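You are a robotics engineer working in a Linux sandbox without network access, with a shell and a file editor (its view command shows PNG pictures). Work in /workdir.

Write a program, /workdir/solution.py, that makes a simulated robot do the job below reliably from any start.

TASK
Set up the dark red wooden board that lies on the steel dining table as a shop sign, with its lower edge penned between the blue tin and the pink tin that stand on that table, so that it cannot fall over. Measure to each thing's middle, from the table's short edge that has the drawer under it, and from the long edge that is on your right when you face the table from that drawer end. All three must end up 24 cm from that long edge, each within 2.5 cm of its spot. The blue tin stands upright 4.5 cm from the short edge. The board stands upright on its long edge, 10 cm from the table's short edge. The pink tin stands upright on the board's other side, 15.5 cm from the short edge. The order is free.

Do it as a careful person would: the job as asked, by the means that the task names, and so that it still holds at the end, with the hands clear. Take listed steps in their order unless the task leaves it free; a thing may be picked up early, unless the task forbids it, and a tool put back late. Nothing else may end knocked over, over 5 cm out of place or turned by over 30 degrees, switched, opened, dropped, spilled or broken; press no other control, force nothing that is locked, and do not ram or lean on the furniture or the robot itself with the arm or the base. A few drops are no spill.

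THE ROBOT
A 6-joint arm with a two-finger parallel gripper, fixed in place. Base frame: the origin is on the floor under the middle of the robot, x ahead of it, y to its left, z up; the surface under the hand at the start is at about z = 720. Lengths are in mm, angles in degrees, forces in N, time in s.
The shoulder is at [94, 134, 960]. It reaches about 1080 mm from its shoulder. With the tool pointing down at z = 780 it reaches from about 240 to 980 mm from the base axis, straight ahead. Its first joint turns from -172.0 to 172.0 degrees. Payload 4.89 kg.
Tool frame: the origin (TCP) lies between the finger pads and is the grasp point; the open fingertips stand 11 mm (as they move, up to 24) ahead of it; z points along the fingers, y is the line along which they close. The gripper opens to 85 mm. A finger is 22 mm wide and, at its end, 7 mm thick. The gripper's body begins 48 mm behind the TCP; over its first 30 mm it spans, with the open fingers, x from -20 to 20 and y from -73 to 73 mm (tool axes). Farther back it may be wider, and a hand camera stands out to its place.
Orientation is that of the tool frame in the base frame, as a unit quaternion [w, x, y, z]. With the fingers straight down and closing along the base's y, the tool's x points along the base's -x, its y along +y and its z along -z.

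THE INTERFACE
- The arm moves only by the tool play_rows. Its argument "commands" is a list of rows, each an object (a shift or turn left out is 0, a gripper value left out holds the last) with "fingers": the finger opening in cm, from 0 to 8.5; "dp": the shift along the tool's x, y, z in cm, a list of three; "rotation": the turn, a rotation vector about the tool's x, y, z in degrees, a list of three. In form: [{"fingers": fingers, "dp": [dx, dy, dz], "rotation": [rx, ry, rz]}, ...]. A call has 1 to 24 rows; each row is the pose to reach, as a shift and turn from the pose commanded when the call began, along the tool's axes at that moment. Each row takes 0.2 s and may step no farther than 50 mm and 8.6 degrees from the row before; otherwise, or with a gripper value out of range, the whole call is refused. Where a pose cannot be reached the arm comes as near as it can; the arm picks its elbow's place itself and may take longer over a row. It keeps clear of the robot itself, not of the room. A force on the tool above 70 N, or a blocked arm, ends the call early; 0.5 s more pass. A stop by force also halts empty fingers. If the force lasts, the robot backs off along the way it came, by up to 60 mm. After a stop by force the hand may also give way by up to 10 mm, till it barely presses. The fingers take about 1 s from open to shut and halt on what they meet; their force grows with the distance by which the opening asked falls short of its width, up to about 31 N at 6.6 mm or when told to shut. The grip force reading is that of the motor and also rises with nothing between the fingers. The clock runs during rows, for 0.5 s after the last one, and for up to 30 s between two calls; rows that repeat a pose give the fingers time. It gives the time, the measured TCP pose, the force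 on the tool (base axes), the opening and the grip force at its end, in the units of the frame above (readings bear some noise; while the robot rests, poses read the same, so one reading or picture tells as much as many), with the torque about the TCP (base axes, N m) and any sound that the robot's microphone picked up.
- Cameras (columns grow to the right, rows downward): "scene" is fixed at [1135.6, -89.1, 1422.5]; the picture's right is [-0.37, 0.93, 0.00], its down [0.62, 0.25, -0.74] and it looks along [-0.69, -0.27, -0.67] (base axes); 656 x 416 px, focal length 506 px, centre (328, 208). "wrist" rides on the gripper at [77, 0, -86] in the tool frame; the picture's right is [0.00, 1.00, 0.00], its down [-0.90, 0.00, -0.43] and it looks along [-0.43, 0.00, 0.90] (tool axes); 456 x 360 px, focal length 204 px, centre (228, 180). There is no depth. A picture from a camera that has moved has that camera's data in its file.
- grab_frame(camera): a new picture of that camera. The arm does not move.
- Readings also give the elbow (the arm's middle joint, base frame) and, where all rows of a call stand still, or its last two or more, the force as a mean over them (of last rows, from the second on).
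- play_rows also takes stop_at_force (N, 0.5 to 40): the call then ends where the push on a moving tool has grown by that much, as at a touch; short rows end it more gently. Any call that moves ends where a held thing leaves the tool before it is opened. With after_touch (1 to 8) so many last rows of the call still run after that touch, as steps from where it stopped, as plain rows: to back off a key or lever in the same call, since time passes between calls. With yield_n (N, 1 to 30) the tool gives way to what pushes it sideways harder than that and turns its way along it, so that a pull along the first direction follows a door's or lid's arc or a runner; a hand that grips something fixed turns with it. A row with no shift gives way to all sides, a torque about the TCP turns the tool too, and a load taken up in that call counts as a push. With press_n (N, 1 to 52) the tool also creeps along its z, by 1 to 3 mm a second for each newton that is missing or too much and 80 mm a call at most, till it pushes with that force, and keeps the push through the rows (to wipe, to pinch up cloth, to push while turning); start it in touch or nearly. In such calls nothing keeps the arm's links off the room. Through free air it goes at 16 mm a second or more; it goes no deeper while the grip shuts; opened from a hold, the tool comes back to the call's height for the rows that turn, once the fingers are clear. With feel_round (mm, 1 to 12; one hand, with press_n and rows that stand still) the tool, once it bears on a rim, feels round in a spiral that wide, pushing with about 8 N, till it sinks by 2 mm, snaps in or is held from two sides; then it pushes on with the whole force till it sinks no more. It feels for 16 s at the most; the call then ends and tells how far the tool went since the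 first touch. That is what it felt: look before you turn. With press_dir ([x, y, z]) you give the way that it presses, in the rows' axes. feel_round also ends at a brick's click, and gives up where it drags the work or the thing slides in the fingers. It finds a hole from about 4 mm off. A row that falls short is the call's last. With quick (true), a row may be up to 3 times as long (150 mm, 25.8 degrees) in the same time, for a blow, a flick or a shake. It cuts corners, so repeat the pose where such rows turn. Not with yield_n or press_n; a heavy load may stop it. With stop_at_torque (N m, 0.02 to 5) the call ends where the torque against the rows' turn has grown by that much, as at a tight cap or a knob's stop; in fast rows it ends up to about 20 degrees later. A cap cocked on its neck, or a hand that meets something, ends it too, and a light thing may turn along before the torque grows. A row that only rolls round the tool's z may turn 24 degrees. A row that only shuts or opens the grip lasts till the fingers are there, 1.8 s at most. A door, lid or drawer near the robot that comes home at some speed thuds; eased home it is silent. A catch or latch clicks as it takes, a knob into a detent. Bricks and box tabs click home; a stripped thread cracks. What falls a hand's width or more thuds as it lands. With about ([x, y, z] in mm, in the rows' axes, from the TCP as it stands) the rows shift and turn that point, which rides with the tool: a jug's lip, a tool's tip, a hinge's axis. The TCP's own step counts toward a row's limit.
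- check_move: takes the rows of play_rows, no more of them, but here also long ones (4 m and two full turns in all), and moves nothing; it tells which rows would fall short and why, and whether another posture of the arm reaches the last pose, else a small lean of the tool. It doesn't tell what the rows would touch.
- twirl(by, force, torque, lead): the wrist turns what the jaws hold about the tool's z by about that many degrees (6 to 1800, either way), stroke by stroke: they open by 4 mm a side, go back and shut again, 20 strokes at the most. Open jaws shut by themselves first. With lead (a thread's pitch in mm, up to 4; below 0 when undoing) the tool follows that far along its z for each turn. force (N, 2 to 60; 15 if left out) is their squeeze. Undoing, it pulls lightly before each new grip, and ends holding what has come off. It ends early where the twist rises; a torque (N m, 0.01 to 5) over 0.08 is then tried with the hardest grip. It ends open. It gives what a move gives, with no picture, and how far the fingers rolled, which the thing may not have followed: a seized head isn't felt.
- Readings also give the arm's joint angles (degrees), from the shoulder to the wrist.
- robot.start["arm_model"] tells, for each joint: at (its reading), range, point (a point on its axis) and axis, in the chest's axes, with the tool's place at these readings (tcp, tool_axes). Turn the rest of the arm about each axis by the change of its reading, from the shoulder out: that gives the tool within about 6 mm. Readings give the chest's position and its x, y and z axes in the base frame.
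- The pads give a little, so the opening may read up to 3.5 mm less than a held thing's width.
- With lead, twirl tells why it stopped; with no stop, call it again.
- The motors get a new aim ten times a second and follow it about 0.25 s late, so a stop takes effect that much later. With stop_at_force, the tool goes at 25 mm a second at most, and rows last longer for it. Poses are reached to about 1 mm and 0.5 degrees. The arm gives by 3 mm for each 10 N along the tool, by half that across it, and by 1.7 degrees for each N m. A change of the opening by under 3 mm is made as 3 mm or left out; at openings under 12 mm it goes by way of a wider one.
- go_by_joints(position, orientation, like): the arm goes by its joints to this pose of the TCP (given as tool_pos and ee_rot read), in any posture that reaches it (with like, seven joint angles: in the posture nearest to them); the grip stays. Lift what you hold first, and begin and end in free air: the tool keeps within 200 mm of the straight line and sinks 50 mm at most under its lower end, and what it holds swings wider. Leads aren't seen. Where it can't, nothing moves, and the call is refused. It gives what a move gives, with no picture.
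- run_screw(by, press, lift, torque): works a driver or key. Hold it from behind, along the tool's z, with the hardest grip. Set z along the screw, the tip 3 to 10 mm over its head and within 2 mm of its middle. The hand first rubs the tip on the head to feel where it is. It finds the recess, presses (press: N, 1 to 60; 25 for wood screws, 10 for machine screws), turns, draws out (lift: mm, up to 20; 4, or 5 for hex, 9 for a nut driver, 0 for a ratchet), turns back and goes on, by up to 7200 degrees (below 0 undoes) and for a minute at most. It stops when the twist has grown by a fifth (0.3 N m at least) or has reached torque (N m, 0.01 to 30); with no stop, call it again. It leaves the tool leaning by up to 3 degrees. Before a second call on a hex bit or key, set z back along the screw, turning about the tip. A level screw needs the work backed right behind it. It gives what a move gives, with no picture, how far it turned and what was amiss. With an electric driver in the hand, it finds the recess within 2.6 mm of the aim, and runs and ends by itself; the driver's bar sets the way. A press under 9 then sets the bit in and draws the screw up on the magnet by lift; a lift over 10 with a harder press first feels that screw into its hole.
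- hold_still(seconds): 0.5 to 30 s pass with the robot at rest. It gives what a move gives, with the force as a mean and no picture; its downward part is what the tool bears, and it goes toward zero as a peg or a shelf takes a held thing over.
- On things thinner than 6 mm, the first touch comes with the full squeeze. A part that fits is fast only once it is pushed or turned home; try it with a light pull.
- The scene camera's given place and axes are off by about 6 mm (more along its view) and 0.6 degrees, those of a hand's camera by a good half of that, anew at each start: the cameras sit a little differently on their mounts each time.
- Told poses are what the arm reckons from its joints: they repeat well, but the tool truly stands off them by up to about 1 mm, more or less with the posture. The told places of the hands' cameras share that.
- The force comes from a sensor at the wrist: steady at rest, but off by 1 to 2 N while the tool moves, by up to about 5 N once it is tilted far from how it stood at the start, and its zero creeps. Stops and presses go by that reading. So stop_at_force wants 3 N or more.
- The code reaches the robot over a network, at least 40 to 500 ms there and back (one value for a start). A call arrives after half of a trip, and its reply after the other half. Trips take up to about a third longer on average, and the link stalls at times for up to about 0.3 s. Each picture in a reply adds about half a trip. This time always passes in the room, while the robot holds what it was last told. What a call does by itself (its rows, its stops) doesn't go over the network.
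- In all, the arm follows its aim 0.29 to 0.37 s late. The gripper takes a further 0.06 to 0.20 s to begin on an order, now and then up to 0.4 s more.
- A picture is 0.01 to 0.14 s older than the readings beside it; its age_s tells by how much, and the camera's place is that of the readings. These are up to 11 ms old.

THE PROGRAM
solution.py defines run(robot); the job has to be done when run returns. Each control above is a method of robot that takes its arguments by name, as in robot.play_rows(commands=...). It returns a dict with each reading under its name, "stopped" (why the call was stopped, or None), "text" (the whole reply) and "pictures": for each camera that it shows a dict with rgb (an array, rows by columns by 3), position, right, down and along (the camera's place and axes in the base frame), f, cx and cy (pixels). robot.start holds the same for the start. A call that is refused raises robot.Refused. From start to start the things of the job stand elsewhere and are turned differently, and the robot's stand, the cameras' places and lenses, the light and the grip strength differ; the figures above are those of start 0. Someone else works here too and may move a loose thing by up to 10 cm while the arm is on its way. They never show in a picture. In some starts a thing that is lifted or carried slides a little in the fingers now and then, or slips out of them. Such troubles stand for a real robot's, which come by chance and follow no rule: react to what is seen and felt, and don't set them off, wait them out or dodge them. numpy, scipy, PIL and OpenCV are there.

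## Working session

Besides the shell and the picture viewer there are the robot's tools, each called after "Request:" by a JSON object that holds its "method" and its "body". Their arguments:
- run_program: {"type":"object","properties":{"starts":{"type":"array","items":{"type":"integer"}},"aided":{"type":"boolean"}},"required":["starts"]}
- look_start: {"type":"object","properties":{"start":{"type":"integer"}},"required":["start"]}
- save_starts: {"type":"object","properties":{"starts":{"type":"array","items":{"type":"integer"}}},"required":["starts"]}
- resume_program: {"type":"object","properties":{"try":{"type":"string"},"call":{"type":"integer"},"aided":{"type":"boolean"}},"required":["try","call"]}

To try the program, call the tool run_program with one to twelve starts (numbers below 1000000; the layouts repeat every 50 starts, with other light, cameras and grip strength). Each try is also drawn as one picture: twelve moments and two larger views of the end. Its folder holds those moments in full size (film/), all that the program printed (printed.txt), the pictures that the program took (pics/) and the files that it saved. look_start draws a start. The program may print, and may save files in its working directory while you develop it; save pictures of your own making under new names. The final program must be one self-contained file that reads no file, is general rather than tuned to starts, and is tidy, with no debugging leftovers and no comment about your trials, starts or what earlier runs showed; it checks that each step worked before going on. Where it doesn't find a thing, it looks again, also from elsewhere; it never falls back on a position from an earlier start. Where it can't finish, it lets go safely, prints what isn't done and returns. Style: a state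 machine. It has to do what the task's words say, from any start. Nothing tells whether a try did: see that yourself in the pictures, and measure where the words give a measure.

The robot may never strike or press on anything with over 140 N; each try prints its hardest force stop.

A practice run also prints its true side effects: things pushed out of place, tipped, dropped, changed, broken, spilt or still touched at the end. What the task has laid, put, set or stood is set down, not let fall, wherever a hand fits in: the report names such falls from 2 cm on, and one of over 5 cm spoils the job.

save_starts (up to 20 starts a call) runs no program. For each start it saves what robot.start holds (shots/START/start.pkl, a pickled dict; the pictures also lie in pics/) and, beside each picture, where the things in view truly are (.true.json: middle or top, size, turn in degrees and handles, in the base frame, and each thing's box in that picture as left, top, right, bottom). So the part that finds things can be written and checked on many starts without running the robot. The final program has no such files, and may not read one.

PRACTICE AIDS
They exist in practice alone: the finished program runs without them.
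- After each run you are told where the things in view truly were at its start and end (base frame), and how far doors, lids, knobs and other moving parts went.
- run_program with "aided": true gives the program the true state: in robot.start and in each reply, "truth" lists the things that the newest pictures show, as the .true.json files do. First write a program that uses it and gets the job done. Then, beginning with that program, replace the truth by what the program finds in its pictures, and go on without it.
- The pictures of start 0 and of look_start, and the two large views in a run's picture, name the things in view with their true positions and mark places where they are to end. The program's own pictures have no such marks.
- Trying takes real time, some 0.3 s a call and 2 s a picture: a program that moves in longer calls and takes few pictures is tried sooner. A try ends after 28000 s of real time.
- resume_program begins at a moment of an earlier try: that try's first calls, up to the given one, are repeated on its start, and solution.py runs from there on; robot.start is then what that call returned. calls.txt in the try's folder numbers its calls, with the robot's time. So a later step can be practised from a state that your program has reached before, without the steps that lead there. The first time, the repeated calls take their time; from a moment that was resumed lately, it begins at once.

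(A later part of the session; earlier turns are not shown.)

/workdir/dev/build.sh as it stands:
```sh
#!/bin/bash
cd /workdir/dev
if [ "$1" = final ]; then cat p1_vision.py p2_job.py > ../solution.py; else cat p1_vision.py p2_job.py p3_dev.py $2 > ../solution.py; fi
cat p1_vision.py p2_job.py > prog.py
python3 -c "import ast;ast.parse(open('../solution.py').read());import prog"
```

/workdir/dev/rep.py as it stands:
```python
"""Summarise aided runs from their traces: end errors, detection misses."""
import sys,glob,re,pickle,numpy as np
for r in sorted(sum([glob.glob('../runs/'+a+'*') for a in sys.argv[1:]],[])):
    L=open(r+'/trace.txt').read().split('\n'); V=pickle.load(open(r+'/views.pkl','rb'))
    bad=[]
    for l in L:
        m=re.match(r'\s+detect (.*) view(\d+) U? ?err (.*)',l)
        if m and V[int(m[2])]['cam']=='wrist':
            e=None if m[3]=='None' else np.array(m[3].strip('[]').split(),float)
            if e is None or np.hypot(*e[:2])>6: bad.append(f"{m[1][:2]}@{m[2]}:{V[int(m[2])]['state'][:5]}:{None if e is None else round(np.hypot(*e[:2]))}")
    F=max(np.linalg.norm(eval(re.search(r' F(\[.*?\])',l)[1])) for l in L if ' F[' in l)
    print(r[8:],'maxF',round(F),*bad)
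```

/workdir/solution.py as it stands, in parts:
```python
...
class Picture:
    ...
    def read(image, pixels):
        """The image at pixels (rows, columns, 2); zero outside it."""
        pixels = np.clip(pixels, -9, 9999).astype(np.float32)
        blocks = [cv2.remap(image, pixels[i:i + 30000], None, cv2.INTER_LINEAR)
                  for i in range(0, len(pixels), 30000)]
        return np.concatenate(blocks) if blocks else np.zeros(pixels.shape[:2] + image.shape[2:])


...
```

```bash
cd /workdir/dev && python3 rep.py 017; ./build.sh final && python3 - <<'E'
import ast,re,collections
src=open('/workdir/solution.py').read(); t=ast.parse(src)
names=set()
for n in ast.walk(t):
    if isinstance(n,(ast.FunctionDef,ast.ClassDef)): names.add(n.name)
    elif isinstance(n,ast.Name) and isinstance(n.ctx,ast.Store): names.add(n.id)
    elif isinstance(n,ast.Attribute) and isinstance(n.ctx,ast.Store): names.add(n.attr)
    elif isinstance(n,ast.arg): names.add(n.arg)
    elif isinstance(n,ast.alias): names.add(n.asname or n.name)
print('used once:',[n for n in sorted(names) if len(re.findall(r'\b'+n+r'\b',src))<2])
for f in ast.walk(t):
    if isinstance(f,ast.FunctionDef):
        st={n.id for n in ast.walk(f) if isinstance(n,ast.Name) and isinstance(n.ctx,ast.Store)}|{a.arg for a in f.args.args}
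        ld={n.id for n in ast.walk(f) if isinstance(n,ast.Name) and isinstance(n.ctx,ast.Load)}
        if st-ld-{'_','self'}: print(f.name,st-ld-{'_','self'})
print(len(src.split('\n')),'lines; longest',max(map(len,src.split('\n'))))
E
grep -n -i "truth\|open(\|pickle\|debug\|trial\|stage\|earlier" /workdir/solution.py; sed -n 1,35p /workdir/solution.py; sed -n 345,590p /workdir/solution.py
```

```text
017_start302 maxF 10 bl@3:surve:6
017_start305 maxF 11 bl@3:surve:11
017_start312 maxF 9 bo@3:surve:7 bl@3:surve:9 pi@3:surve:8
017_start314 maxF 10
017_start318 maxF 9
017_start321 maxF 10 pi@3:surve:9
017_start323 maxF 10 bo@7:drag_:None
017_start325 maxF 10
017_start326 maxF 9
017_start329 maxF 10
017_start403 maxF 10
017_start410 maxF 9 bo@3:surve:6 bl@3:surve:7 pi@3:surve:11 pi@45:place:6
used once: ['drag_board', 'inspect', 'park_tin', 'place_tin', 'plan', 'push_board', 'raise_board', 'recover', 'shift_board']
visible_edges {'eye'}
1122 lines; longest 100
287:        stages = [(reach, 4.0, 0, 1), (6.0, 1.0, 0, 1)]
289:        stages = [(reach, 12.0, 90, 15), (48.0, 6.0, 10, 5), (8.0, 2.0, 4, 2)]
290:    for shift, step, turn, turn_step in stages:
"""Stand the red board on its long edge and pen it between the blue and the pink tin.

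The lying board is wider than the jaws open. It is therefore slid partly over the table's
drawer end, at which the robot stands, taken there by its faces and raised about its far
edge; the tins follow.

Lengths are in mm, angles in degrees. A pose is (x, y, yaw) in the base frame. Table
coordinates (u, v) are measured from the drawer end and from the right long edge.
"""
from collections import Counter
from dataclasses import dataclass
from enum import Enum, auto
from itertools import product

import cv2
import numpy as np
from scipy.optimize import least_squares
from scipy.spatial.transform import Rotation, Slerp

TABLE_Z = 720.0
BOARD_LENGTH, BOARD_WIDTH, BOARD_THICKNESS = 160.0, 125.0, 22.0
TIN_RADIUS, TIN_HEIGHT = 37.0, 80.0
GOALS = {"board": (100.0, 240.0), "blue tin": (45.0, 240.0), "pink tin": (155.0, 240.0)}
TINS = ("blue tin", "pink tin")

OPEN = 85.0                                   # the jaws' full opening
FINGERTIP = 11.0                              # open fingertips ahead of the TCP
FINGER_HALF_WIDTH = 11.0
CAMERA_ON_TOOL = np.array([77.0, 0.0, -86.0])
UP = np.array([0.0, 0.0, 1.0])


# ---------------------------------------------------------------- geometry

def rot(axis, angle):
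                   for thing, picture in product(things, pictures)]
        assign(least_squares(residuals, start, args=(start, matches), loss="soft_l1",
                             f_scale=0.7, max_nfev=15).x)


def edge_support(thing, pictures):
    """The share of the thing's visible edges that the pictures show where its pose puts them."""
    hits = []
    for picture in pictures:
        tolerance = picture.tolerance(thing)
        points, found, _, distinct = match_edges(thing, picture, 2 * tolerance)
        miss = distance(picture.project(to_base(thing.pose, points)), found)
        hits += list(distinct & (miss < tolerance))
    return np.mean(hits) if len(hits) >= 15 else 0.0


def best_nearby(thing, pictures, reach, step=3.0):
    """The thing moved to where colour and edges together support it best, and that support."""
    places = grid(span(thing.xy[0], reach, step), span(thing.xy[1], reach, step))
    merits = colour_scores(thing.name, thing.shape, places, thing.yaw, pictures)
    merits += [edge_support(thing.moved(xy), pictures) for xy in places]
    return thing.moved(places[merits.argmax()]), merits.max()


def detect(name, pictures, middle, reach, shapes=None):
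    """The thing as the pictures show it within reach of middle, or None."""
    candidates = []
    for shape in shapes or SHAPES[name]:
        thing, score = search(name, shape, pictures, middle, reach)
        if score > (0.15 if shape is TIN else 0.35):
            thing, _ = best_nearby(thing, pictures, 21.0)   # print and reflections mislead colour
            fit([thing], pictures)
            support = edge_support(thing, pictures)
            if support > max(0.45, 0.85 - score):
                candidates.append((score + support, thing))
    return max(candidates, key=lambda c: c[0])[1] if candidates else None


def first_edge(pictures, frame, yaws, stations):
    """The first long straight edge at table height that is met going back from a frame.

    The edge lies across the frame's -x axis, turned by one of yaws, and is probed at the
    given stations along y. Gives the place where it is met and its turn, or None. Lines of the
    floor do not keep their place at table height from one viewpoint to the next, so they
    score low.
    """
    distances = np.arange(0.0, 700.0, 1.5)
    points = grid(-distances, stations, [0.0]).reshape(len(distances), len(stations), 3)
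    scores = []
    for yaw in yaws:
        total, seen = 0.0, 0.0
        for picture in pictures:
            pixels = picture.project(to_base(frame + [0, 0, yaw], points))
            clear = cv2.erode(picture.read(picture.clear, pixels), np.ones((9, 1))) > 0.99
            tones = cv2.blur(picture.read(picture.tones, pixels), (3, 1))
            step = distance(np.roll(tones, 2, axis=0), np.roll(tones, -2, axis=0))
            step[:2] = step[-2:] = 0
            total = total + (ramp(step, 0.05, 0.15) * clear).sum(axis=1)
            seen = seen + clear.sum(axis=1)
        scores.append(total / np.maximum(seen, 1.5 * len(stations)))
    scores = np.array(scores)
    best = scores.max(axis=0)
    strong = np.flatnonzero(best > max(0.4, 0.7 * best.max()))
    if not len(strong):
        return None
    j = strong[0] + best[strong[0]:strong[0] + 12].argmax()
    turn = yaws[scores[:, j].argmax()]
    return frame[:2] - distances[j] * heading(frame[2] + turn), turn


def detect_table(pictures, inside):
    """The table's near right corner, sought outward from a point on its top, or None."""
    end = first_edge(pictures, np.append(inside, 0.0), span(0.0, 15.0, 1.0), span(-40, 240, 8.0))
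    if end is None:
        return None
    foot, yaw = end
    side = first_edge(pictures, np.append(foot, yaw + 90), [0.0], -span(250, 230, 8.0))
    if side is None:
        return None
    corner, _ = side
    return Thing("table", TableCorner(), np.append(corner, yaw))


def gripper_boxes(position, axes, opening):
    """Corners of boxes that enclose the gripper as the hand camera sees it."""
    half, tip = opening / 2, 26 - opening / 8
    boxes = [grid([-24, 24], [-42, 42], [-80, -44])]
    for side in (-1, 1):
        boxes.append(grid([-15, 15], side * np.array([half - 4, half + 16]), [-32, tip]))
        boxes.append(grid([-24, 24], side * np.array([half - 14, 76]), [-80, -22]))
    return [position + box @ axes.T for box in boxes]


# ---------------------------------------------------------------- the hand

class Setback(Exception):
    """A step did not work out; the things have to be looked at again."""


class Hand:
    """The arm and its gripper. A waypoint is (TCP position, tool axes)."""

    CRUISE = 175.0      # TCP height at which the fingers clear the upright board
    HOVER = 115.0       # and at which they clear a tin

    def __init__(self, robot):
        self.robot = robot
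        self.mount = np.zeros(6)
        self.tare = 0.0     # the vertical force on the empty hand
        self.note(robot.start)

    def note(self, reply):
        w, x, y, z = reply["ee_rot"]
        self.position = np.array(reply["tool_pos"], float)
        self.axes = Rotation.from_quat([x, y, z, w]).as_matrix()
        self.force = np.array(reply["force"], float)
        self.opening, self.grip_force = reply["opening"], reply["finger_force"]
        self.joints, self.stopped = reply["joint angles"], reply["stopped"]

    @property
    def xy(self):
        return self.position[:2]

    @property
    def height(self):
        return self.position[2] - TABLE_Z

    @property
    def yaw(self):
        """The hand's heading, unwrapped the way the last joint is wound."""
        winding = self.joints[0] - self.joints[-1]
        angle = np.degrees(np.arctan2(-self.axes[0, 1], self.axes[1, 1]))
        return winding + wrap(angle - winding, 360)

    @property
    def load(self):
        return self.tare - self.force[2]

    def holds(self, width):
        return abs(self.opening - width) < 4.0 and self.grip_force > 8.0

    def rows(self, waypoints):
        return [{"dp": ((position - self.position) @ self.axes / 10).tolist(),
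                 "rotation": self.turn_to(axes).tolist()} for position, axes in waypoints]

    def turn_to(self, axes):
        """The rotation vector, about the tool's axes, that brings the tool to those axes."""
        return Rotation.from_matrix(self.axes.T @ axes).as_rotvec(degrees=True)

    def can_reach(self, waypoints):
        verdict = self.robot.check_move(commands=self.rows(waypoints))
        return "would fall short" not in verdict["text"]

    def resample(self, waypoints, speed):
        """Waypoints one row apart along the path from here, slower at both ends."""
        positions = np.array([self.position] + [position for position, _ in waypoints])
        turns = Rotation.from_matrix([self.axes] + [axes for _, axes in waypoints])
        shifts = np.linalg.norm(np.diff(positions, axis=0), axis=1) / (0.2 * speed)
        angles = np.degrees((turns[:-1].inv() * turns[1:]).magnitude()) / 7.5
        knots = np.append(0.0, np.cumsum(np.maximum(shifts, angles) + 1e-6))
        paces = np.array([0.4] + [1.0] * int(knots[-1]) + [0.5, 0.15])
        times = np.minimum(np.cumsum(paces) / paces.sum(), 1.0) * knots[-1]
        places = np.column_stack([np.interp(times, knots, values) for values in positions.T])
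        return list(zip(places, Slerp(knots, turns)(times).as_matrix()))

    def follow(self, waypoints, speed=200.0, fingers=None, **options):
        """Go through the waypoints. False if the robot stopped the move."""
        path = self.resample(waypoints, speed)
        for part in np.array_split(np.arange(len(path)), -(-len(path) // 24)):
            rows = self.rows([path[i] for i in part])
            if fingers is not None:
                rows[0]["fingers"] = fingers / 10
            self.note(self.robot.play_rows(commands=rows, **options))
            if self.stopped:
                return False
            position, axes = path[part[-1]]
            if distance(position, self.position) > 8.0 or np.linalg.norm(self.turn_to(axes)) > 3.0:
                raise Setback("the arm fell short of its aim")
        return True

    def move(self, waypoints, speed=200.0, **options):
        """Go through the waypoints; nothing may stop the move."""
        if not self.follow(waypoints, speed, **options):
            raise Setback(self.stopped)

    def route_to(self, position, yaw, lean=0.0):
        """Waypoints up to cruising height, across with the hand turning to yaw, and down."""
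        start, end = self.position.copy(), position.copy()
        start[2], end[2] = (max(p[2], TABLE_Z + self.CRUISE) for p in (start, end))
        turn = yaw - self.yaw
        across = [(start + t * (end - start), pointing_down(self.yaw + t * turn, t * lean))
                  for t in (0.25, 0.5, 0.75, 1.0)]
        return [(start, self.axes), *across, (position, pointing_down(yaw, lean))]

    def travel(self, position, yaw, lean=0.0):
        self.move(self.route_to(position, yaw, lean), fingers=OPEN)

    def lower(self, height, force):
        """Go straight down to a height. True if something bore the hand or its load before."""
        return not self.follow([(above(self.xy, height), self.axes)], 25.0, stop_at_force=force)

    def rise(self, height, speed=100.0):
        self.move([(above(self.xy, max(height, self.height)), self.axes)], speed)

    def set_fingers(self, opening):
        self.note(self.robot.play_rows(commands=[{"fingers": opening / 10}] * 3))

    def picture(self):
        shot = self.robot.grab_frame(camera="wrist")["pictures"]["wrist"]
        return Picture(shot, self.mount, gripper_boxes(self.position, self.axes, self.opening))

    def picture_from(self, xy, height, yaw):
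        """A picture with the hand camera at that place, looking toward yaw."""
        self.travel(above(xy, height) - pointing_down(yaw) @ CAMERA_ON_TOOL, yaw)
        return self.picture()

    def scene_picture(self):
        return Picture(self.robot.grab_frame(camera="scene")["pictures"]["scene"])

    def hides(self, thing, picture):
        """Whether the hand or the wrist is close to a picture's line of sight to a thing."""
        sight = above(thing.xy, 50.0) - picture.eye
        column = self.position - picture.eye + np.outer(np.linspace(-60.0, 350.0, 12), UP)
        clearance = np.linalg.norm(np.cross(column, sight), axis=1).min() / np.linalg.norm(sight)
        return clearance < 100.0


def plan_route(start, goal, room):
    """A short way over the table with one bend that keeps room(places) ample.

    Gives the bend, the goal and the places passed.
    """
    middle = (start + goal) / 2
    bends = np.vstack([middle, grid(span(middle[0], 360.0, 15.0), span(middle[1], 360.0, 15.0))])
    t = np.linspace(0.0, 1.0, 30)[:, None, None]
    legs = np.array([start + t * (bends - start), bends + t * (goal - bends)])
    lengths = distance(legs[:, -1], legs[:, 0])
    crowding = (np.maximum(30.0 - room(legs), 0.0) / 10.0) ** 2
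    best = (lengths * (1.0 + crowding.mean(axis=1))).sum(axis=0).argmin()
    return [bends[best], goal], legs[:, :, best].reshape(-1, 2)


# ---------------------------------------------------------------- the job

class State(Enum):
    SURVEY = auto()
```

Request:
{"method": "run_program", "body": {"starts": [30,31,32,33,34,35,36,37,38,39,40,41], "aided": false}}

```text
start 30: the program ran to its end; ended at 231 s after 123 calls; force stops 0; side effects: none; picture: runs/018_start30/film.png
truly, at the start (base frame, mm): sardines tin middle [733.0, -520.0, 760.0], turned 92.0 degrees; dining table end top [380.0, -470.0, 720.0], turned -90.0 degrees; altar tablet middle [697.0, -350.0, 731.0], turned -90.0 degrees; lychees tin middle [753.0, -75.0, 760.0], turned -144.0 degrees
truly, at the end (base frame, mm): sardines tin middle [326.0, -470.0, 760.0], turned 97.0 degrees; dining table end top [380.0, -470.0, 720.0], turned -90.0 degrees; altar tablet middle [381.0, -469.0, 782.0], turned -90.0 degrees; lychees tin middle [437.0, -471.0, 760.0], turned -146.0 degrees; table drawer middle [442.0, -350.0, 623.0], slid to 0.0 (shut 0.0, open 255.0); used rice bowl middle [460.0, -130.0, 747.0], turned -90.0 degrees
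truly, parts that move: table drawer slides from 0 (shut) to 255 (open) mm: 0 at the start, 0 to 0 on the way, 0 at the end
PLACE_TIN: the pink tin has slipped
The board stands between the two tins.

start 31: the program ran to its end; ended at 211 s after 105 calls; force stops 0; side effects: none; picture: runs/018_start31/film.png
truly, at the start (base frame, mm): sardines tin middle [698.0, -481.0, 760.0], turned 0.0 degrees; dining table end top [380.0, -420.0, 720.0], turned -90.0 degrees; altar tablet middle [697.0, -300.0, 731.0], turned -90.0 degrees; lychees tin middle [720.0, -21.0, 760.0], turned -59.0 degrees; used rice bowl middle [460.0, -80.0, 747.0], turned -90.0 degrees; table drawer middle [442.0, -300.0, 623.0], slid to 0.0 (shut 0.0, open 255.0)
truly, at the end (base frame, mm): sardines tin middle [323.0, -420.0, 760.0], turned 0.0 degrees; dining table end top [380.0, -420.0, 720.0], turned -90.0 degrees; altar tablet middle [380.0, -418.0, 782.0], turned -90.0 degrees; lychees tin middle [434.0, -421.0, 760.0], turned -59.0 degrees; table drawer middle [442.0, -300.0, 623.0], slid to 0.0 (shut 0.0, open 255.0); used rice bowl middle [460.0, -80.0, 747.0], turned -90.0 degrees
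truly, parts that move: table drawer slides from 0 (shut) to 255 (open) mm: 0 at the start, 0 to 0 on the way, 0 at the end
The board stands between the two tins.

start 32: the program ran to its end; ended at 258 s after 131 calls; force stops 0; side effects: none; picture: runs/018_start32/film.png
truly, at the start (base frame, mm): sardines tin middle [710.0, -526.0, 760.0], turned -169.0 degrees; dining table end top [430.0, -470.0, 720.0], turned -90.0 degrees; altar tablet middle [747.0, -350.0, 731.0], turned -90.0 degrees; lychees tin middle [771.0, -95.0, 760.0], turned -29.0 degrees; used rice bowl middle [510.0, -130.0, 747.0], turned -90.0 degrees
truly, at the end (base frame, mm): sardines tin middle [371.0, -473.0, 760.0], turned -169.0 degrees; dining table end top [430.0, -470.0, 720.0], turned -90.0 degrees; altar tablet middle [430.0, -471.0, 782.0], turned -90.0 degrees; lychees tin middle [489.0, -473.0, 760.0], turned -27.0 degrees; table drawer middle [491.0, -350.0, 623.0], slid to 0.0 (shut 0.0, open 255.0); used rice bowl middle [510.0, -130.0, 747.0], turned -90.0 degrees
truly, parts that move: table drawer slides from 0 (shut) to 255 (open) mm: 0 at the start, 0 to 0 on the way, 0 at the end
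PLACE_TIN: the pink tin has slipped
The board stands between the two tins.

start 33: the program ran to its end; ended at 226 s after 115 calls; force stops 0; side effects: none; picture: runs/018_start33/film.png
truly, at the start (base frame, mm): sardines tin middle [697.0, -607.0, 760.0], turned 0.0 degrees; dining table end top [380.0, -520.0, 720.0], turned -90.0 degrees; altar tablet middle [697.0, -400.0, 731.0], turned -90.0 degrees; lychees tin middle [747.0, -125.0, 760.0], turned 52.0 degrees; table drawer middle [442.0, -400.0, 623.0], slid to 0.0 (shut 0.0, open 255.0); used rice bowl middle [460.0, -180.0, 747.0], turned -90.0 degrees
truly, at the end (base frame, mm): sardines tin middle [324.0, -521.0, 760.0], turned 3.0 degrees; dining table end top [380.0, -520.0, 720.0], turned -90.0 degrees; altar tablet middle [381.0, -520.0, 782.0], turned -90.0 degrees; lychees tin middle [437.0, -520.0, 760.0], turned 52.0 degrees; table drawer middle [442.0, -400.0, 623.0], slid to 0.0 (shut 0.0, open 255.0); used rice bowl middle [460.0, -180.0, 747.0], turned -90.0 degrees
truly, parts that move: table drawer slides from 0 (shut) to 255 (open) mm: 0 at the start, 0 to 0 on the way, 0 at the end
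PLACE_TIN: the blue tin is not seen where it was
The board stands between the two tins.

start 34: the program ran to its end; ended at 301 s after 158 calls; force stops 0; side effects: none; picture: runs/018_start34/film.png
truly, at the start (base frame, mm): sardines tin middle [700.0, -600.0, 760.0], turned -90.0 degrees; dining table end top [380.0, -470.0, 720.0], turned -90.0 degrees; altar tablet middle [697.0, -350.0, 731.0], turned -90.0 degrees; lychees tin middle [728.0, -148.0, 760.0], turned 153.0 degrees; used rice bowl middle [460.0, -130.0, 747.0], turned -90.0 degrees; table drawer middle [441.0, -350.0, 623.0], slid to 0.0 (shut 0.0, open 255.0)
truly, at the end (base frame, mm): sardines tin middle [324.0, -470.0, 760.0], turned -99.0 degrees; dining table end top [380.0, -470.0, 720.0], turned -90.0 degrees; altar tablet middle [381.0, -469.0, 782.0], turned -90.0 degrees; lychees tin middle [438.0, -470.0, 760.0], turned 157.0 degrees; table drawer middle [441.0, -350.0, 623.0], slid to 0.0 (shut 0.0, open 255.0); used rice bowl middle [460.0, -130.0, 747.0], turned -90.0 degrees
truly, parts that move: table drawer slides from 0 (shut) to 255 (open) mm: 0 at the start, 0 to 0 on the way, 0 at the end
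PLACE_TIN: stopped in row 7: the held thing left the tool; the commanded pose is now the measured one
PLACE_TIN: the blue tin has slipped
PLACE_TIN: the pink tin has slipped
The board stands between the two tins.

start 35: the program ran to its end; ended at 178 s after 103 calls; force stops 0; side effects: none; picture: runs/018_start35/film.png
truly, at the start (base frame, mm): sardines tin middle [703.0, -555.0, 760.0], turned 7.0 degrees; dining table end top [380.0, -470.0, 720.0], turned -90.0 degrees; altar tablet middle [697.0, -350.0, 731.0], turned -90.0 degrees; lychees tin middle [722.0, -154.0, 760.0], turned -91.0 degrees; used rice bowl middle [460.0, -130.0, 747.0], turned -90.0 degrees; table drawer middle [441.0, -350.0, 623.0], slid to 0.0 (shut 0.0, open 255.0)
truly, at the end (base frame, mm): sardines tin middle [323.0, -470.0, 760.0], turned 7.0 degrees; dining table end top [380.0, -470.0, 720.0], turned -90.0 degrees; altar tablet middle [380.0, -472.0, 782.0], turned -90.0 degrees; lychees tin middle [435.0, -470.0, 760.0], turned -91.0 degrees; table drawer middle [441.0, -350.0, 623.0], slid to 0.0 (shut 0.0, open 255.0); used rice bowl middle [460.0, -130.0, 747.0], turned -90.0 degrees
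truly, parts that move: table drawer slides from 0 (shut) to 255 (open) mm: 0 at the start, 0 to 0 on the way, 0 at the end
The board stands between the two tins.

start 36: the program ran to its end; ended at 230 s after 137 calls; force stops 0; side effects: none; picture: runs/018_start36/film.png
truly, at the start (base frame, mm): sardines tin middle [727.0, -645.0, 760.0], turned -95.0 degrees; dining table end top [430.0, -470.0, 720.0], turned -90.0 degrees; altar tablet middle [747.0, -350.0, 731.0], turned -90.0 degrees; lychees tin middle [768.0, -75.0, 760.0], turned -163.0 degrees
truly, at the end (base frame, mm): sardines tin middle [376.0, -470.0, 760.0], turned -92.0 degrees; dining table end top [430.0, -470.0, 720.0], turned -90.0 degrees; altar tablet middle [430.0, -469.0, 782.0], turned -90.0 degrees; lychees tin middle [485.0, -470.0, 760.0], turned -163.0 degrees; table drawer middle [492.0, -350.0, 623.0], slid to 0.0 (shut 0.0, open 255.0); used rice bowl middle [510.0, -130.0, 747.0], turned -90.0 degrees
truly, parts that move: table drawer slides from 0 (shut) to 255 (open) mm: 0 at the start, 0 to 0 on the way, 0 at the end
PLACE_TIN: the blue tin is not seen where it was
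The board stands between the two tins.

start 37: the program ran to its end; ended at 219 s after 115 calls; force stops 0; side effects: none; picture: runs/018_start37/film.png
truly, at the start (base frame, mm): sardines tin middle [700.0, -600.0, 760.0], turned -90.0 degrees; dining table end top [380.0, -470.0, 720.0], turned -90.0 degrees; altar tablet middle [697.0, -350.0, 731.0], turned -90.0 degrees; lychees tin middle [752.0, -185.0, 760.0], turned -161.0 degrees
truly, at the end (base frame, mm): sardines tin middle [326.0, -470.0, 760.0], turned -89.0 degrees; dining table end top [380.0, -470.0, 720.0], turned -90.0 degrees; altar tablet middle [381.0, -468.0, 782.0], turned -90.0 degrees; lychees tin middle [436.0, -471.0, 760.0], turned -161.0 degrees; table drawer middle [441.0, -350.0, 623.0], slid to 0.0 (shut 0.0, open 255.0); used rice bowl middle [460.0, -130.0, 747.0], turned -90.0 degrees
truly, parts that move: table drawer slides from 0 (shut) to 255 (open) mm: 0 at the start, 0 to 0 on the way, 0 at the end
PLACE_TIN: the blue tin is not seen where it was
The board stands between the two tins.

start 38: the program ran to its end; ended at 181 s after 111 calls; force stops 0; side effects: none; picture: runs/018_start38/film.png
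truly, at the start (base frame, mm): sardines tin middle [690.0, -657.0, 760.0], turned -5.0 degrees; dining table end top [380.0, -470.0, 720.0], turned -90.0 degrees; altar tablet middle [697.0, -350.0, 731.0], turned -90.0 degrees; lychees tin middle [756.0, -206.0, 760.0], turned -157.0 degrees; table drawer middle [442.0, -350.0, 623.0], slid to 0.0 (shut 0.0, open 255.0)
truly, at the end (base frame, mm): sardines tin middle [326.0, -470.0, 760.0], turned -5.0 degrees; dining table end top [380.0, -470.0, 720.0], turned -90.0 degrees; altar tablet middle [382.0, -470.0, 782.0], turned -90.0 degrees; lychees tin middle [439.0, -471.0, 760.0], turned -157.0 degrees; table drawer middle [442.0, -350.0, 623.0], slid to 0.0 (shut 0.0, open 255.0); used rice bowl middle [460.0, -130.0, 747.0], turned -90.0 degrees
truly, parts that move: table drawer slides from 0 (shut) to 255 (open) mm: 0 at the start, 0 to 0 on the way, 0 at the end
The board stands between the two tins.

start 39: the program ran to its end; ended at 201 s after 103 calls; force stops 0; side effects: none; picture: runs/018_start39/film.png
truly, at the start (base frame, mm): sardines tin middle [745.0, -551.0, 760.0], turned -87.0 degrees; dining table end top [430.0, -470.0, 720.0], turned -90.0 degrees; altar tablet middle [747.0, -350.0, 731.0], turned -90.0 degrees; lychees tin middle [773.0, -196.0, 760.0], turned 145.0 degrees; used rice bowl middle [510.0, -130.0, 747.0], turned -90.0 degrees
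truly, at the end (base frame, mm): sardines tin middle [374.0, -471.0, 760.0], turned -87.0 degrees; dining table end top [430.0, -470.0, 720.0], turned -90.0 degrees; altar tablet middle [431.0, -471.0, 782.0], turned -90.0 degrees; lychees tin middle [488.0, -471.0, 760.0], turned 145.0 degrees; table drawer middle [492.0, -350.0, 623.0], slid to 0.0 (shut 0.0, open 255.0); used rice bowl middle [510.0, -130.0, 747.0], turned -90.0 degrees
truly, parts that move: table drawer slides from 0 (shut) to 255 (open) mm: 0 at the start, 0 to 0 on the way, 0 at the end
The board stands between the two tins.

start 40: the program ran to its end; ended at 242 s after 123 calls; force stops 0; side effects: none; picture: runs/018_start40/film.png
truly, at the start (base frame, mm): sardines tin middle [715.0, -592.0, 760.0], turned -95.0 degrees; dining table end top [380.0, -470.0, 720.0], turned -90.0 degrees; altar tablet middle [697.0, -350.0, 731.0], turned -90.0 degrees; lychees tin middle [752.0, -142.0, 760.0], turned 109.0 degrees; used rice bowl middle [460.0, -130.0, 747.0], turned -90.0 degrees; table drawer middle [441.0, -350.0, 623.0], slid to 0.0 (shut 0.0, open 255.0)
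truly, at the end (base frame, mm): sardines tin middle [324.0, -471.0, 760.0], turned -95.0 degrees; dining table end top [380.0, -470.0, 720.0], turned -90.0 degrees; altar tablet middle [381.0, -469.0, 782.0], turned -90.0 degrees; lychees tin middle [436.0, -470.0, 760.0], turned 121.0 degrees; table drawer middle [441.0, -350.0, 623.0], slid to 0.0 (shut 0.0, open 255.0); used rice bowl middle [460.0, -130.0, 747.0], turned -90.0 degrees
truly, parts that move: table drawer slides from 0 (shut) to 255 (open) mm: 0 at the start, 0 to 0 on the way, 0 at the end
PLACE_TIN: the pink tin has slipped
The board stands between the two tins.

start 41: the program ran to its end; ended at 253 s after 147 calls; force stops 0; side effects: none; picture: runs/018_start41/film.png
truly, at the start (base frame, mm): sardines tin middle [723.0, -649.0, 760.0], turned -174.0 degrees; dining table end top [380.0, -470.0, 720.0], turned -90.0 degrees; altar tablet middle [697.0, -350.0, 731.0], turned -90.0 degrees; lychees tin middle [756.0, -181.0, 760.0], turned 166.0 degrees; used rice bowl middle [460.0, -130.0, 747.0], turned -90.0 degrees; table drawer middle [442.0, -350.0, 623.0], slid to 0.0 (shut 0.0, open 255.0)
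truly, at the end (base frame, mm): sardines tin middle [326.0, -470.0, 760.0], turned -172.0 degrees; dining table end top [380.0, -470.0, 720.0], turned -90.0 degrees; altar tablet middle [380.0, -470.0, 782.0], turned -90.0 degrees; lychees tin middle [436.0, -471.0, 760.0], turned 166.0 degrees; table drawer middle [442.0, -350.0, 623.0], slid to 0.0 (shut 0.0, open 255.0); used rice bowl middle [460.0, -130.0, 747.0], turned -90.0 degrees
truly, parts that move: table drawer slides from 0 (shut) to 255 (open) mm: 0 at the start, 0 to 0 on the way, 0 at the end
DRAG_BOARD: the board is not centred under the fingertips
PLACE_TIN: the blue tin does not sit well between the fingers
The board stands between the two tins.
```

```bash
cd /workdir && wc -l solution.py && ls runs | tail -15 && sed -n 1,60p solution.py
```

```text
1121 solution.py
017_start329
017_start403
017_start410
018_start30
018_start31
018_start32
018_start33
018_start34
018_start35
018_start36
018_start37
018_start38
018_start39
018_start40
018_start41
"""Stand the red board on its long edge and pen it between the blue and the pink tin.

The lying board is wider than the jaws open. It is therefore slid partly over the table's
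drawer end, at which the robot stands, taken there by its faces and raised about its far
edge; the tins follow.

Lengths are in mm, angles in degrees. A pose is (x, y, yaw) in the base frame. Table
coordinates (u, v) are measured from the drawer end and from the right long edge.
"""
from collections import Counter
from dataclasses import dataclass
from enum import Enum, auto
from itertools import product

import cv2
import numpy as np
from scipy.optimize import least_squares
from scipy.spatial.transform import Rotation, Slerp

TABLE_Z = 720.0
BOARD_LENGTH, BOARD_WIDTH, BOARD_THICKNESS = 160.0, 125.0, 22.0
TIN_RADIUS, TIN_HEIGHT = 37.0, 80.0
GOALS = {"board": (100.0, 240.0), "blue tin": (45.0, 240.0), "pink tin": (155.0, 240.0)}
TINS = ("blue tin", "pink tin")

OPEN = 85.0                                   # the jaws' full opening
FINGERTIP = 11.0                              # open fingertips ahead of the TCP
FINGER_HALF_WIDTH = 11.0
CAMERA_ON_TOOL = np.array([77.0, 0.0, -86.0])
UP = np.array([0.0, 0.0, 1.0])


# ---------------------------------------------------------------- geometry

def rot(axis, angle):
    return Rotation.from_euler(axis, angle, degrees=True).as_matrix()


def pointing_down(yaw, lean=0.0):
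    """Tool axes with the fingers down; the camera looks, and the fingers lean, toward yaw."""
    return rot("z", yaw) @ rot("y", -lean) @ np.diag([-1.0, 1.0, -1.0])


def heading(yaw):
    return np.array([np.cos(np.radians(yaw)), np.sin(np.radians(yaw))])


def wrap(angle, period):
    return (angle + period / 2) % period - period / 2


def distance(a, b):
    return np.linalg.norm(a - b, axis=-1)


def above(xy, height):
    """The point at that height over the table top."""
    return np.array([xy[0], xy[1], TABLE_Z + height])
```

View /workdir/runs/018_start34/film.png

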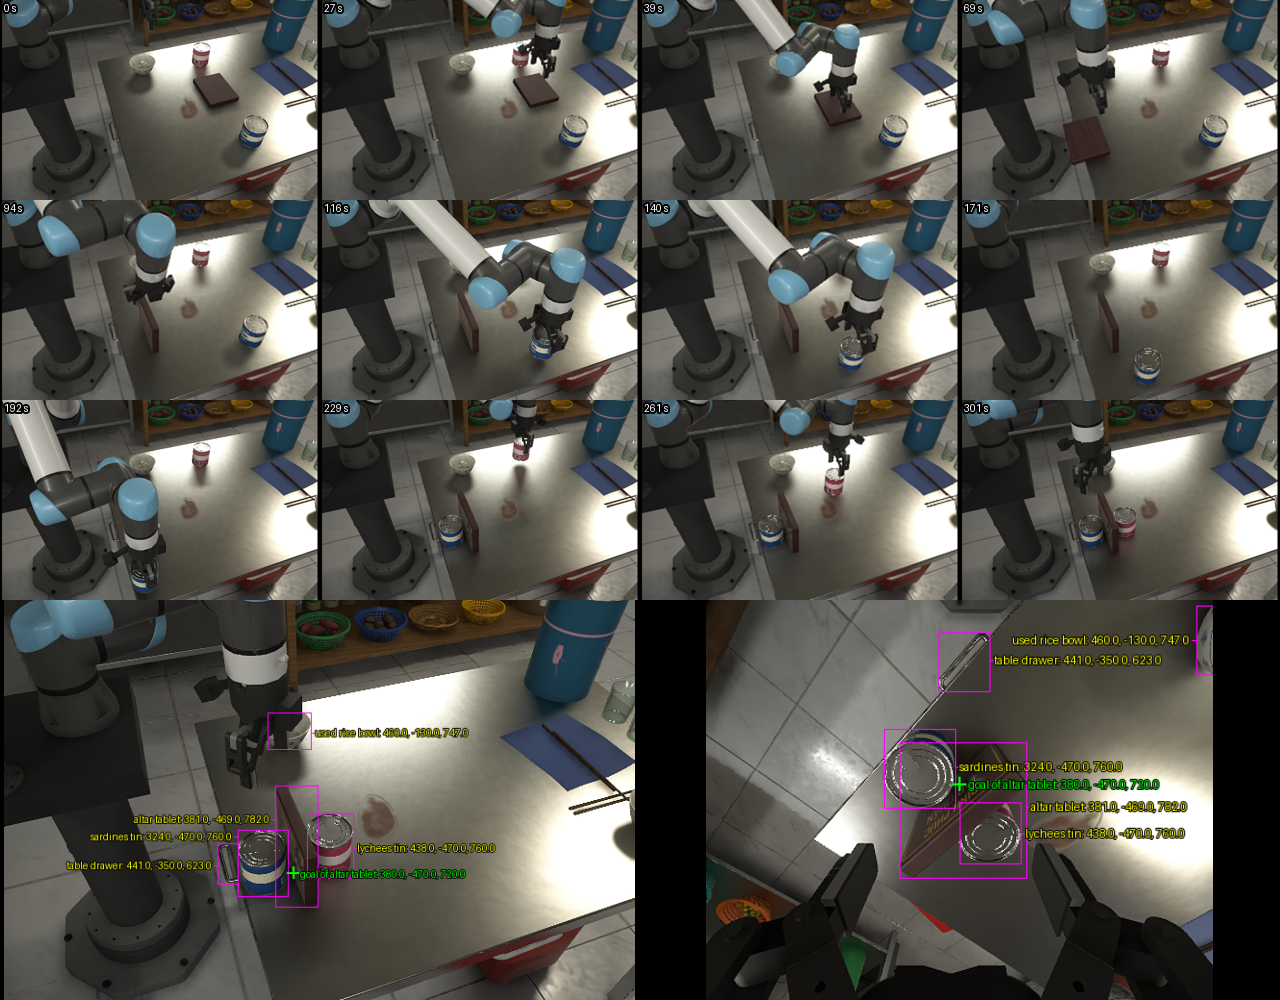

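Request:
{"method": "run_program", "body": {"starts": [42,43,44,45,46,47,48,49]}}

```text
start 42: the program ran to its end; ended at 192 s after 115 calls; force stops 0; side effects: none; picture: runs/019_start42/film.png
truly, at the start (base frame, mm): sardines tin middle [774.0, -539.0, 760.0], turned -170.0 degrees; dining table end top [430.0, -420.0, 720.0], turned -90.0 degrees; altar tablet middle [747.0, -300.0, 731.0], turned -90.0 degrees; lychees tin middle [828.0, -68.0, 760.0], turned -65.0 degrees; table drawer middle [492.0, -300.0, 623.0], slid to 0.0 (shut 0.0, open 255.0)
truly, at the end (base frame, mm): sardines tin middle [375.0, -420.0, 760.0], turned -170.0 degrees; dining table end top [430.0, -420.0, 720.0], turned -90.0 degrees; altar tablet middle [431.0, -419.0, 782.0], turned -90.0 degrees; lychees tin middle [485.0, -420.0, 760.0], turned -65.0 degrees; table drawer middle [492.0, -300.0, 623.0], slid to 0.0 (shut 0.0, open 255.0); used rice bowl middle [510.0, -80.0, 747.0], turned -90.0 degrees
truly, parts that move: table drawer slides from 0 (shut) to 255 (open) mm: 0 at the start, 0 to 0 on the way, 0 at the end
The board stands between the two tins.

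start 43: the program ran to its end; ended at 259 s after 141 calls; force stops 0; side effects: none; picture: runs/019_start43/film.png
truly, at the start (base frame, mm): sardines tin middle [700.0, -503.0, 760.0], turned 166.0 degrees; dining table end top [380.0, -470.0, 720.0], turned -90.0 degrees; altar tablet middle [697.0, -350.0, 731.0], turned -90.0 degrees; lychees tin middle [732.0, -71.0, 760.0], turned -24.0 degrees; used rice bowl middle [460.0, -130.0, 747.0], turned -90.0 degrees; table drawer middle [442.0, -350.0, 623.0], slid to 0.0 (shut 0.0, open 255.0)
truly, at the end (base frame, mm): sardines tin middle [322.0, -469.0, 760.0], turned 168.0 degrees; dining table end top [380.0, -470.0, 720.0], turned -90.0 degrees; altar tablet middle [379.0, -466.0, 782.0], turned -90.0 degrees; lychees tin middle [434.0, -470.0, 760.0], turned -22.0 degrees; table drawer middle [442.0, -350.0, 623.0], slid to 0.0 (shut 0.0, open 255.0); used rice bowl middle [460.0, -130.0, 747.0], turned -90.0 degrees
truly, parts that move: table drawer slides from 0 (shut) to 255 (open) mm: 0 at the start, 0 to 0 on the way, 0 at the end
PLACE_TIN: the blue tin has slipped
PLACE_TIN: the pink tin has slipped
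The board stands between the two tins.

start 44: the program ran to its end; ended at 204 s after 115 calls; force stops 0; side effects: none; picture: runs/019_start44/film.png
truly, at the start (base frame, mm): sardines tin middle [708.0, -626.0, 760.0], turned -13.0 degrees; dining table end top [380.0, -470.0, 720.0], turned -90.0 degrees; altar tablet middle [697.0, -350.0, 731.0], turned -90.0 degrees; lychees tin middle [735.0, -97.0, 760.0], turned 139.0 degrees
truly, at the end (base frame, mm): sardines tin middle [324.0, -470.0, 760.0], turned -12.0 degrees; dining table end top [380.0, -470.0, 720.0], turned -90.0 degrees; altar tablet middle [380.0, -468.0, 782.0], turned -90.0 degrees; lychees tin middle [436.0, -471.0, 760.0], turned 139.0 degrees; table drawer middle [441.0, -350.0, 623.0], slid to 0.0 (shut 0.0, open 255.0); used rice bowl middle [460.0, -130.0, 747.0], turned -90.0 degrees
truly, parts that move: table drawer slides from 0 (shut) to 255 (open) mm: 0 at the start, 0 to 0 on the way, 0 at the end
The board stands between the two tins.

start 45: the program ran to its end; ended at 226 s after 133 calls; force stops 0; side effects: none; picture: runs/019_start45/film.png
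truly, at the start (base frame, mm): sardines tin middle [750.0, -600.0, 760.0], turned -90.0 degrees; dining table end top [430.0, -470.0, 720.0], turned -90.0 degrees; altar tablet middle [747.0, -350.0, 731.0], turned -90.0 degrees; lychees tin middle [802.0, -171.0, 760.0], turned 100.0 degrees
truly, at the end (base frame, mm): sardines tin middle [373.0, -470.0, 760.0], turned -86.0 degrees; dining table end top [430.0, -470.0, 720.0], turned -90.0 degrees; altar tablet middle [431.0, -469.0, 782.0], turned -90.0 degrees; lychees tin middle [488.0, -470.0, 760.0], turned 100.0 degrees; table drawer middle [492.0, -350.0, 623.0], slid to 0.0 (shut 0.0, open 255.0); used rice bowl middle [510.0, -130.0, 747.0], turned -90.0 degrees
truly, parts that move: table drawer slides from 0 (shut) to 255 (open) mm: 0 at the start, 0 to 0 on the way, 0 at the end
PLACE_TIN: the blue tin has slipped
The board stands between the two tins.

start 46: the program ran to its end; ended at 274 s after 139 calls; force stops 0; side effects: none; picture: runs/019_start46/film.png
truly, at the start (base frame, mm): sardines tin middle [700.0, -600.0, 760.0], turned -90.0 degrees; dining table end top [380.0, -470.0, 720.0], turned -90.0 degrees; altar tablet middle [697.0, -350.0, 731.0], turned -90.0 degrees; lychees tin middle [764.0, -186.0, 760.0], turned -171.0 degrees; used rice bowl middle [460.0, -130.0, 747.0], turned -90.0 degrees; table drawer middle [441.0, -350.0, 623.0], slid to 0.0 (shut 0.0, open 255.0)
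truly, at the end (base frame, mm): sardines tin middle [323.0, -470.0, 760.0], turned -90.0 degrees; dining table end top [380.0, -470.0, 720.0], turned -90.0 degrees; altar tablet middle [380.0, -469.0, 782.0], turned -90.0 degrees; lychees tin middle [438.0, -472.0, 760.0], turned -155.0 degrees; table drawer middle [441.0, -350.0, 623.0], slid to 0.0 (shut 0.0, open 255.0); used rice bowl middle [460.0, -130.0, 747.0], turned -90.0 degrees
truly, parts that move: table drawer slides from 0 (shut) to 255 (open) mm: 0 at the start, 0 to 0 on the way, 0 at the end
PLACE_TIN: the pink tin has slipped
PLACE_TIN: the pink tin has slipped
The board stands between the two tins.

start 47: the program ran to its end; ended at 187 s after 105 calls; force stops 0; side effects: none; picture: runs/019_start47/film.png
truly, at the start (base frame, mm): sardines tin middle [695.0, -544.0, 760.0], turned 101.0 degrees; dining table end top [380.0, -470.0, 720.0], turned -90.0 degrees; altar tablet middle [697.0, -350.0, 731.0], turned -90.0 degrees; lychees tin middle [747.0, -143.0, 760.0], turned 152.0 degrees
truly, at the end (base frame, mm): sardines tin middle [323.0, -472.0, 760.0], turned 101.0 degrees; dining table end top [380.0, -470.0, 720.0], turned -90.0 degrees; altar tablet middle [380.0, -469.0, 782.0], turned -91.0 degrees; lychees tin middle [436.0, -473.0, 760.0], turned 152.0 degrees; table drawer middle [441.0, -350.0, 623.0], slid to 0.0 (shut 0.0, open 255.0); used rice bowl middle [460.0, -130.0, 747.0], turned -90.0 degrees
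truly, parts that move: table drawer slides from 0 (shut) to 255 (open) mm: 0 at the start, 0 to 0 on the way, 0 at the end
The board stands between the two tins.

start 48: the program ran to its end; ended at 218 s after 103 calls; force stops 0; side effects: none; picture: runs/019_start48/film.png
truly, at the start (base frame, mm): sardines tin middle [700.0, -600.0, 760.0], turned -90.0 degrees; dining table end top [380.0, -470.0, 720.0], turned -90.0 degrees; altar tablet middle [697.0, -350.0, 731.0], turned -90.0 degrees; lychees tin middle [720.0, -119.0, 760.0], turned -104.0 degrees; used rice bowl middle [460.0, -130.0, 747.0], turned -90.0 degrees
truly, at the end (base frame, mm): sardines tin middle [326.0, -469.0, 760.0], turned -90.0 degrees; dining table end top [380.0, -470.0, 720.0], turned -90.0 degrees; altar tablet middle [380.0, -469.0, 782.0], turned -90.0 degrees; lychees tin middle [434.0, -469.0, 760.0], turned -104.0 degrees; table drawer middle [441.0, -350.0, 623.0], slid to 0.0 (shut 0.0, open 255.0); used rice bowl middle [460.0, -130.0, 747.0], turned -90.0 degrees
truly, parts that move: table drawer slides from 0 (shut) to 255 (open) mm: 0 at the start, 0 to 0 on the way, 0 at the end
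The board stands between the two tins.

start 49: the program ran to its end; ended at 211 s after 119 calls; force stops 0; side effects: none; picture: runs/019_start49/film.png
truly, at the start (base frame, mm): sardines tin middle [723.0, -690.0, 760.0], turned 170.0 degrees; dining table end top [380.0, -520.0, 720.0], turned -90.0 degrees; altar tablet middle [697.0, -400.0, 731.0], turned -90.0 degrees; lychees tin middle [792.0, -227.0, 760.0], turned 112.0 degrees; used rice bowl middle [460.0, -180.0, 747.0], turned -90.0 degrees; table drawer middle [441.0, -400.0, 623.0], slid to 0.0 (shut 0.0, open 255.0)
truly, at the end (base frame, mm): sardines tin middle [327.0, -520.0, 760.0], turned -130.0 degrees; altar tablet middle [381.0, -520.0, 782.0], turned -90.0 degrees; lychees tin middle [437.0, -519.0, 760.0], turned 112.0 degrees; table drawer middle [441.0, -400.0, 623.0], slid to 0.0 (shut 0.0, open 255.0); used rice bowl middle [460.0, -180.0, 747.0], turned -90.0 degrees
truly, parts that move: table drawer slides from 0 (shut) to 255 (open) mm: 0 at the start, 0 to 0 on the way, 0 at the end
The board stands between the two tins.
```

```bash
cd /workdir && for d in runs/018_start* runs/019_start*; do echo "== $d"; cat $d/printed.txt; done; grep -n "open(\|np.load\|imread\|imwrite\|truth\|pickle" solution.py
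```

```text
== runs/018_start30
PLACE_TIN: the pink tin has slipped
The board stands between the two tins.
== runs/018_start31
The board stands between the two tins.
== runs/018_start32
PLACE_TIN: the pink tin has slipped
The board stands between the two tins.
== runs/018_start33
PLACE_TIN: the blue tin is not seen where it was
The board stands between the two tins.
== runs/018_start34
PLACE_TIN: stopped in row 7: the held thing left the tool; the commanded pose is now the measured one
PLACE_TIN: the blue tin has slipped
PLACE_TIN: the pink tin has slipped
The board stands between the two tins.
== runs/018_start35
The board stands between the two tins.
== runs/018_start36
PLACE_TIN: the blue tin is not seen where it was
The board stands between the two tins.
== runs/018_start37
PLACE_TIN: the blue tin is not seen where it was
The board stands between the two tins.
== runs/018_start38
The board stands between the two tins.
== runs/018_start39
The board stands between the two tins.
== runs/018_start40
PLACE_TIN: the pink tin has slipped
The board stands between the two tins.
== runs/018_start41
DRAG_BOARD: the board is not centred under the fingertips
PLACE_TIN: the blue tin does not sit well between the fingers
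The board stands between the two tins.
== runs/019_start42
The board stands between the two tins.
== runs/019_start43
PLACE_TIN: the blue tin has slipped
PLACE_TIN: the pink tin has slipped
The board stands between the two tins.
== runs/019_start44
The board stands between the two tins.
== runs/019_start45
PLACE_TIN: the blue tin has slipped
The board stands between the two tins.
== runs/019_start46
PLACE_TIN: the pink tin has slipped
PLACE_TIN: the pink tin has slipped
The board stands between the two tins.
== runs/019_start47
The board stands between the two tins.
== runs/019_start48
The board stands between the two tins.
== runs/019_start49
The board stands between the two tins.
```

View /workdir/runs/019_start46/film.png

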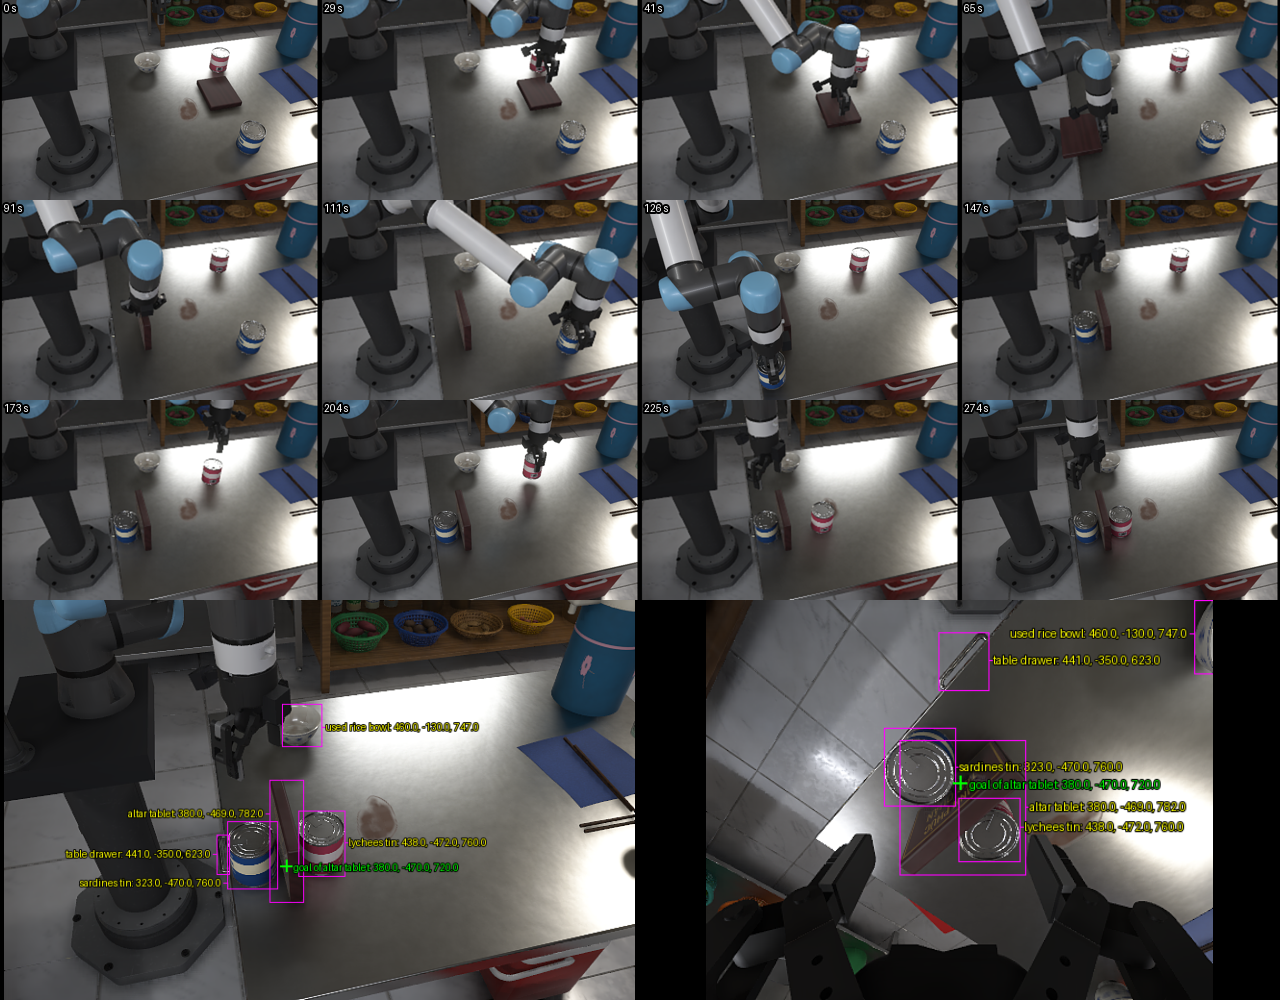

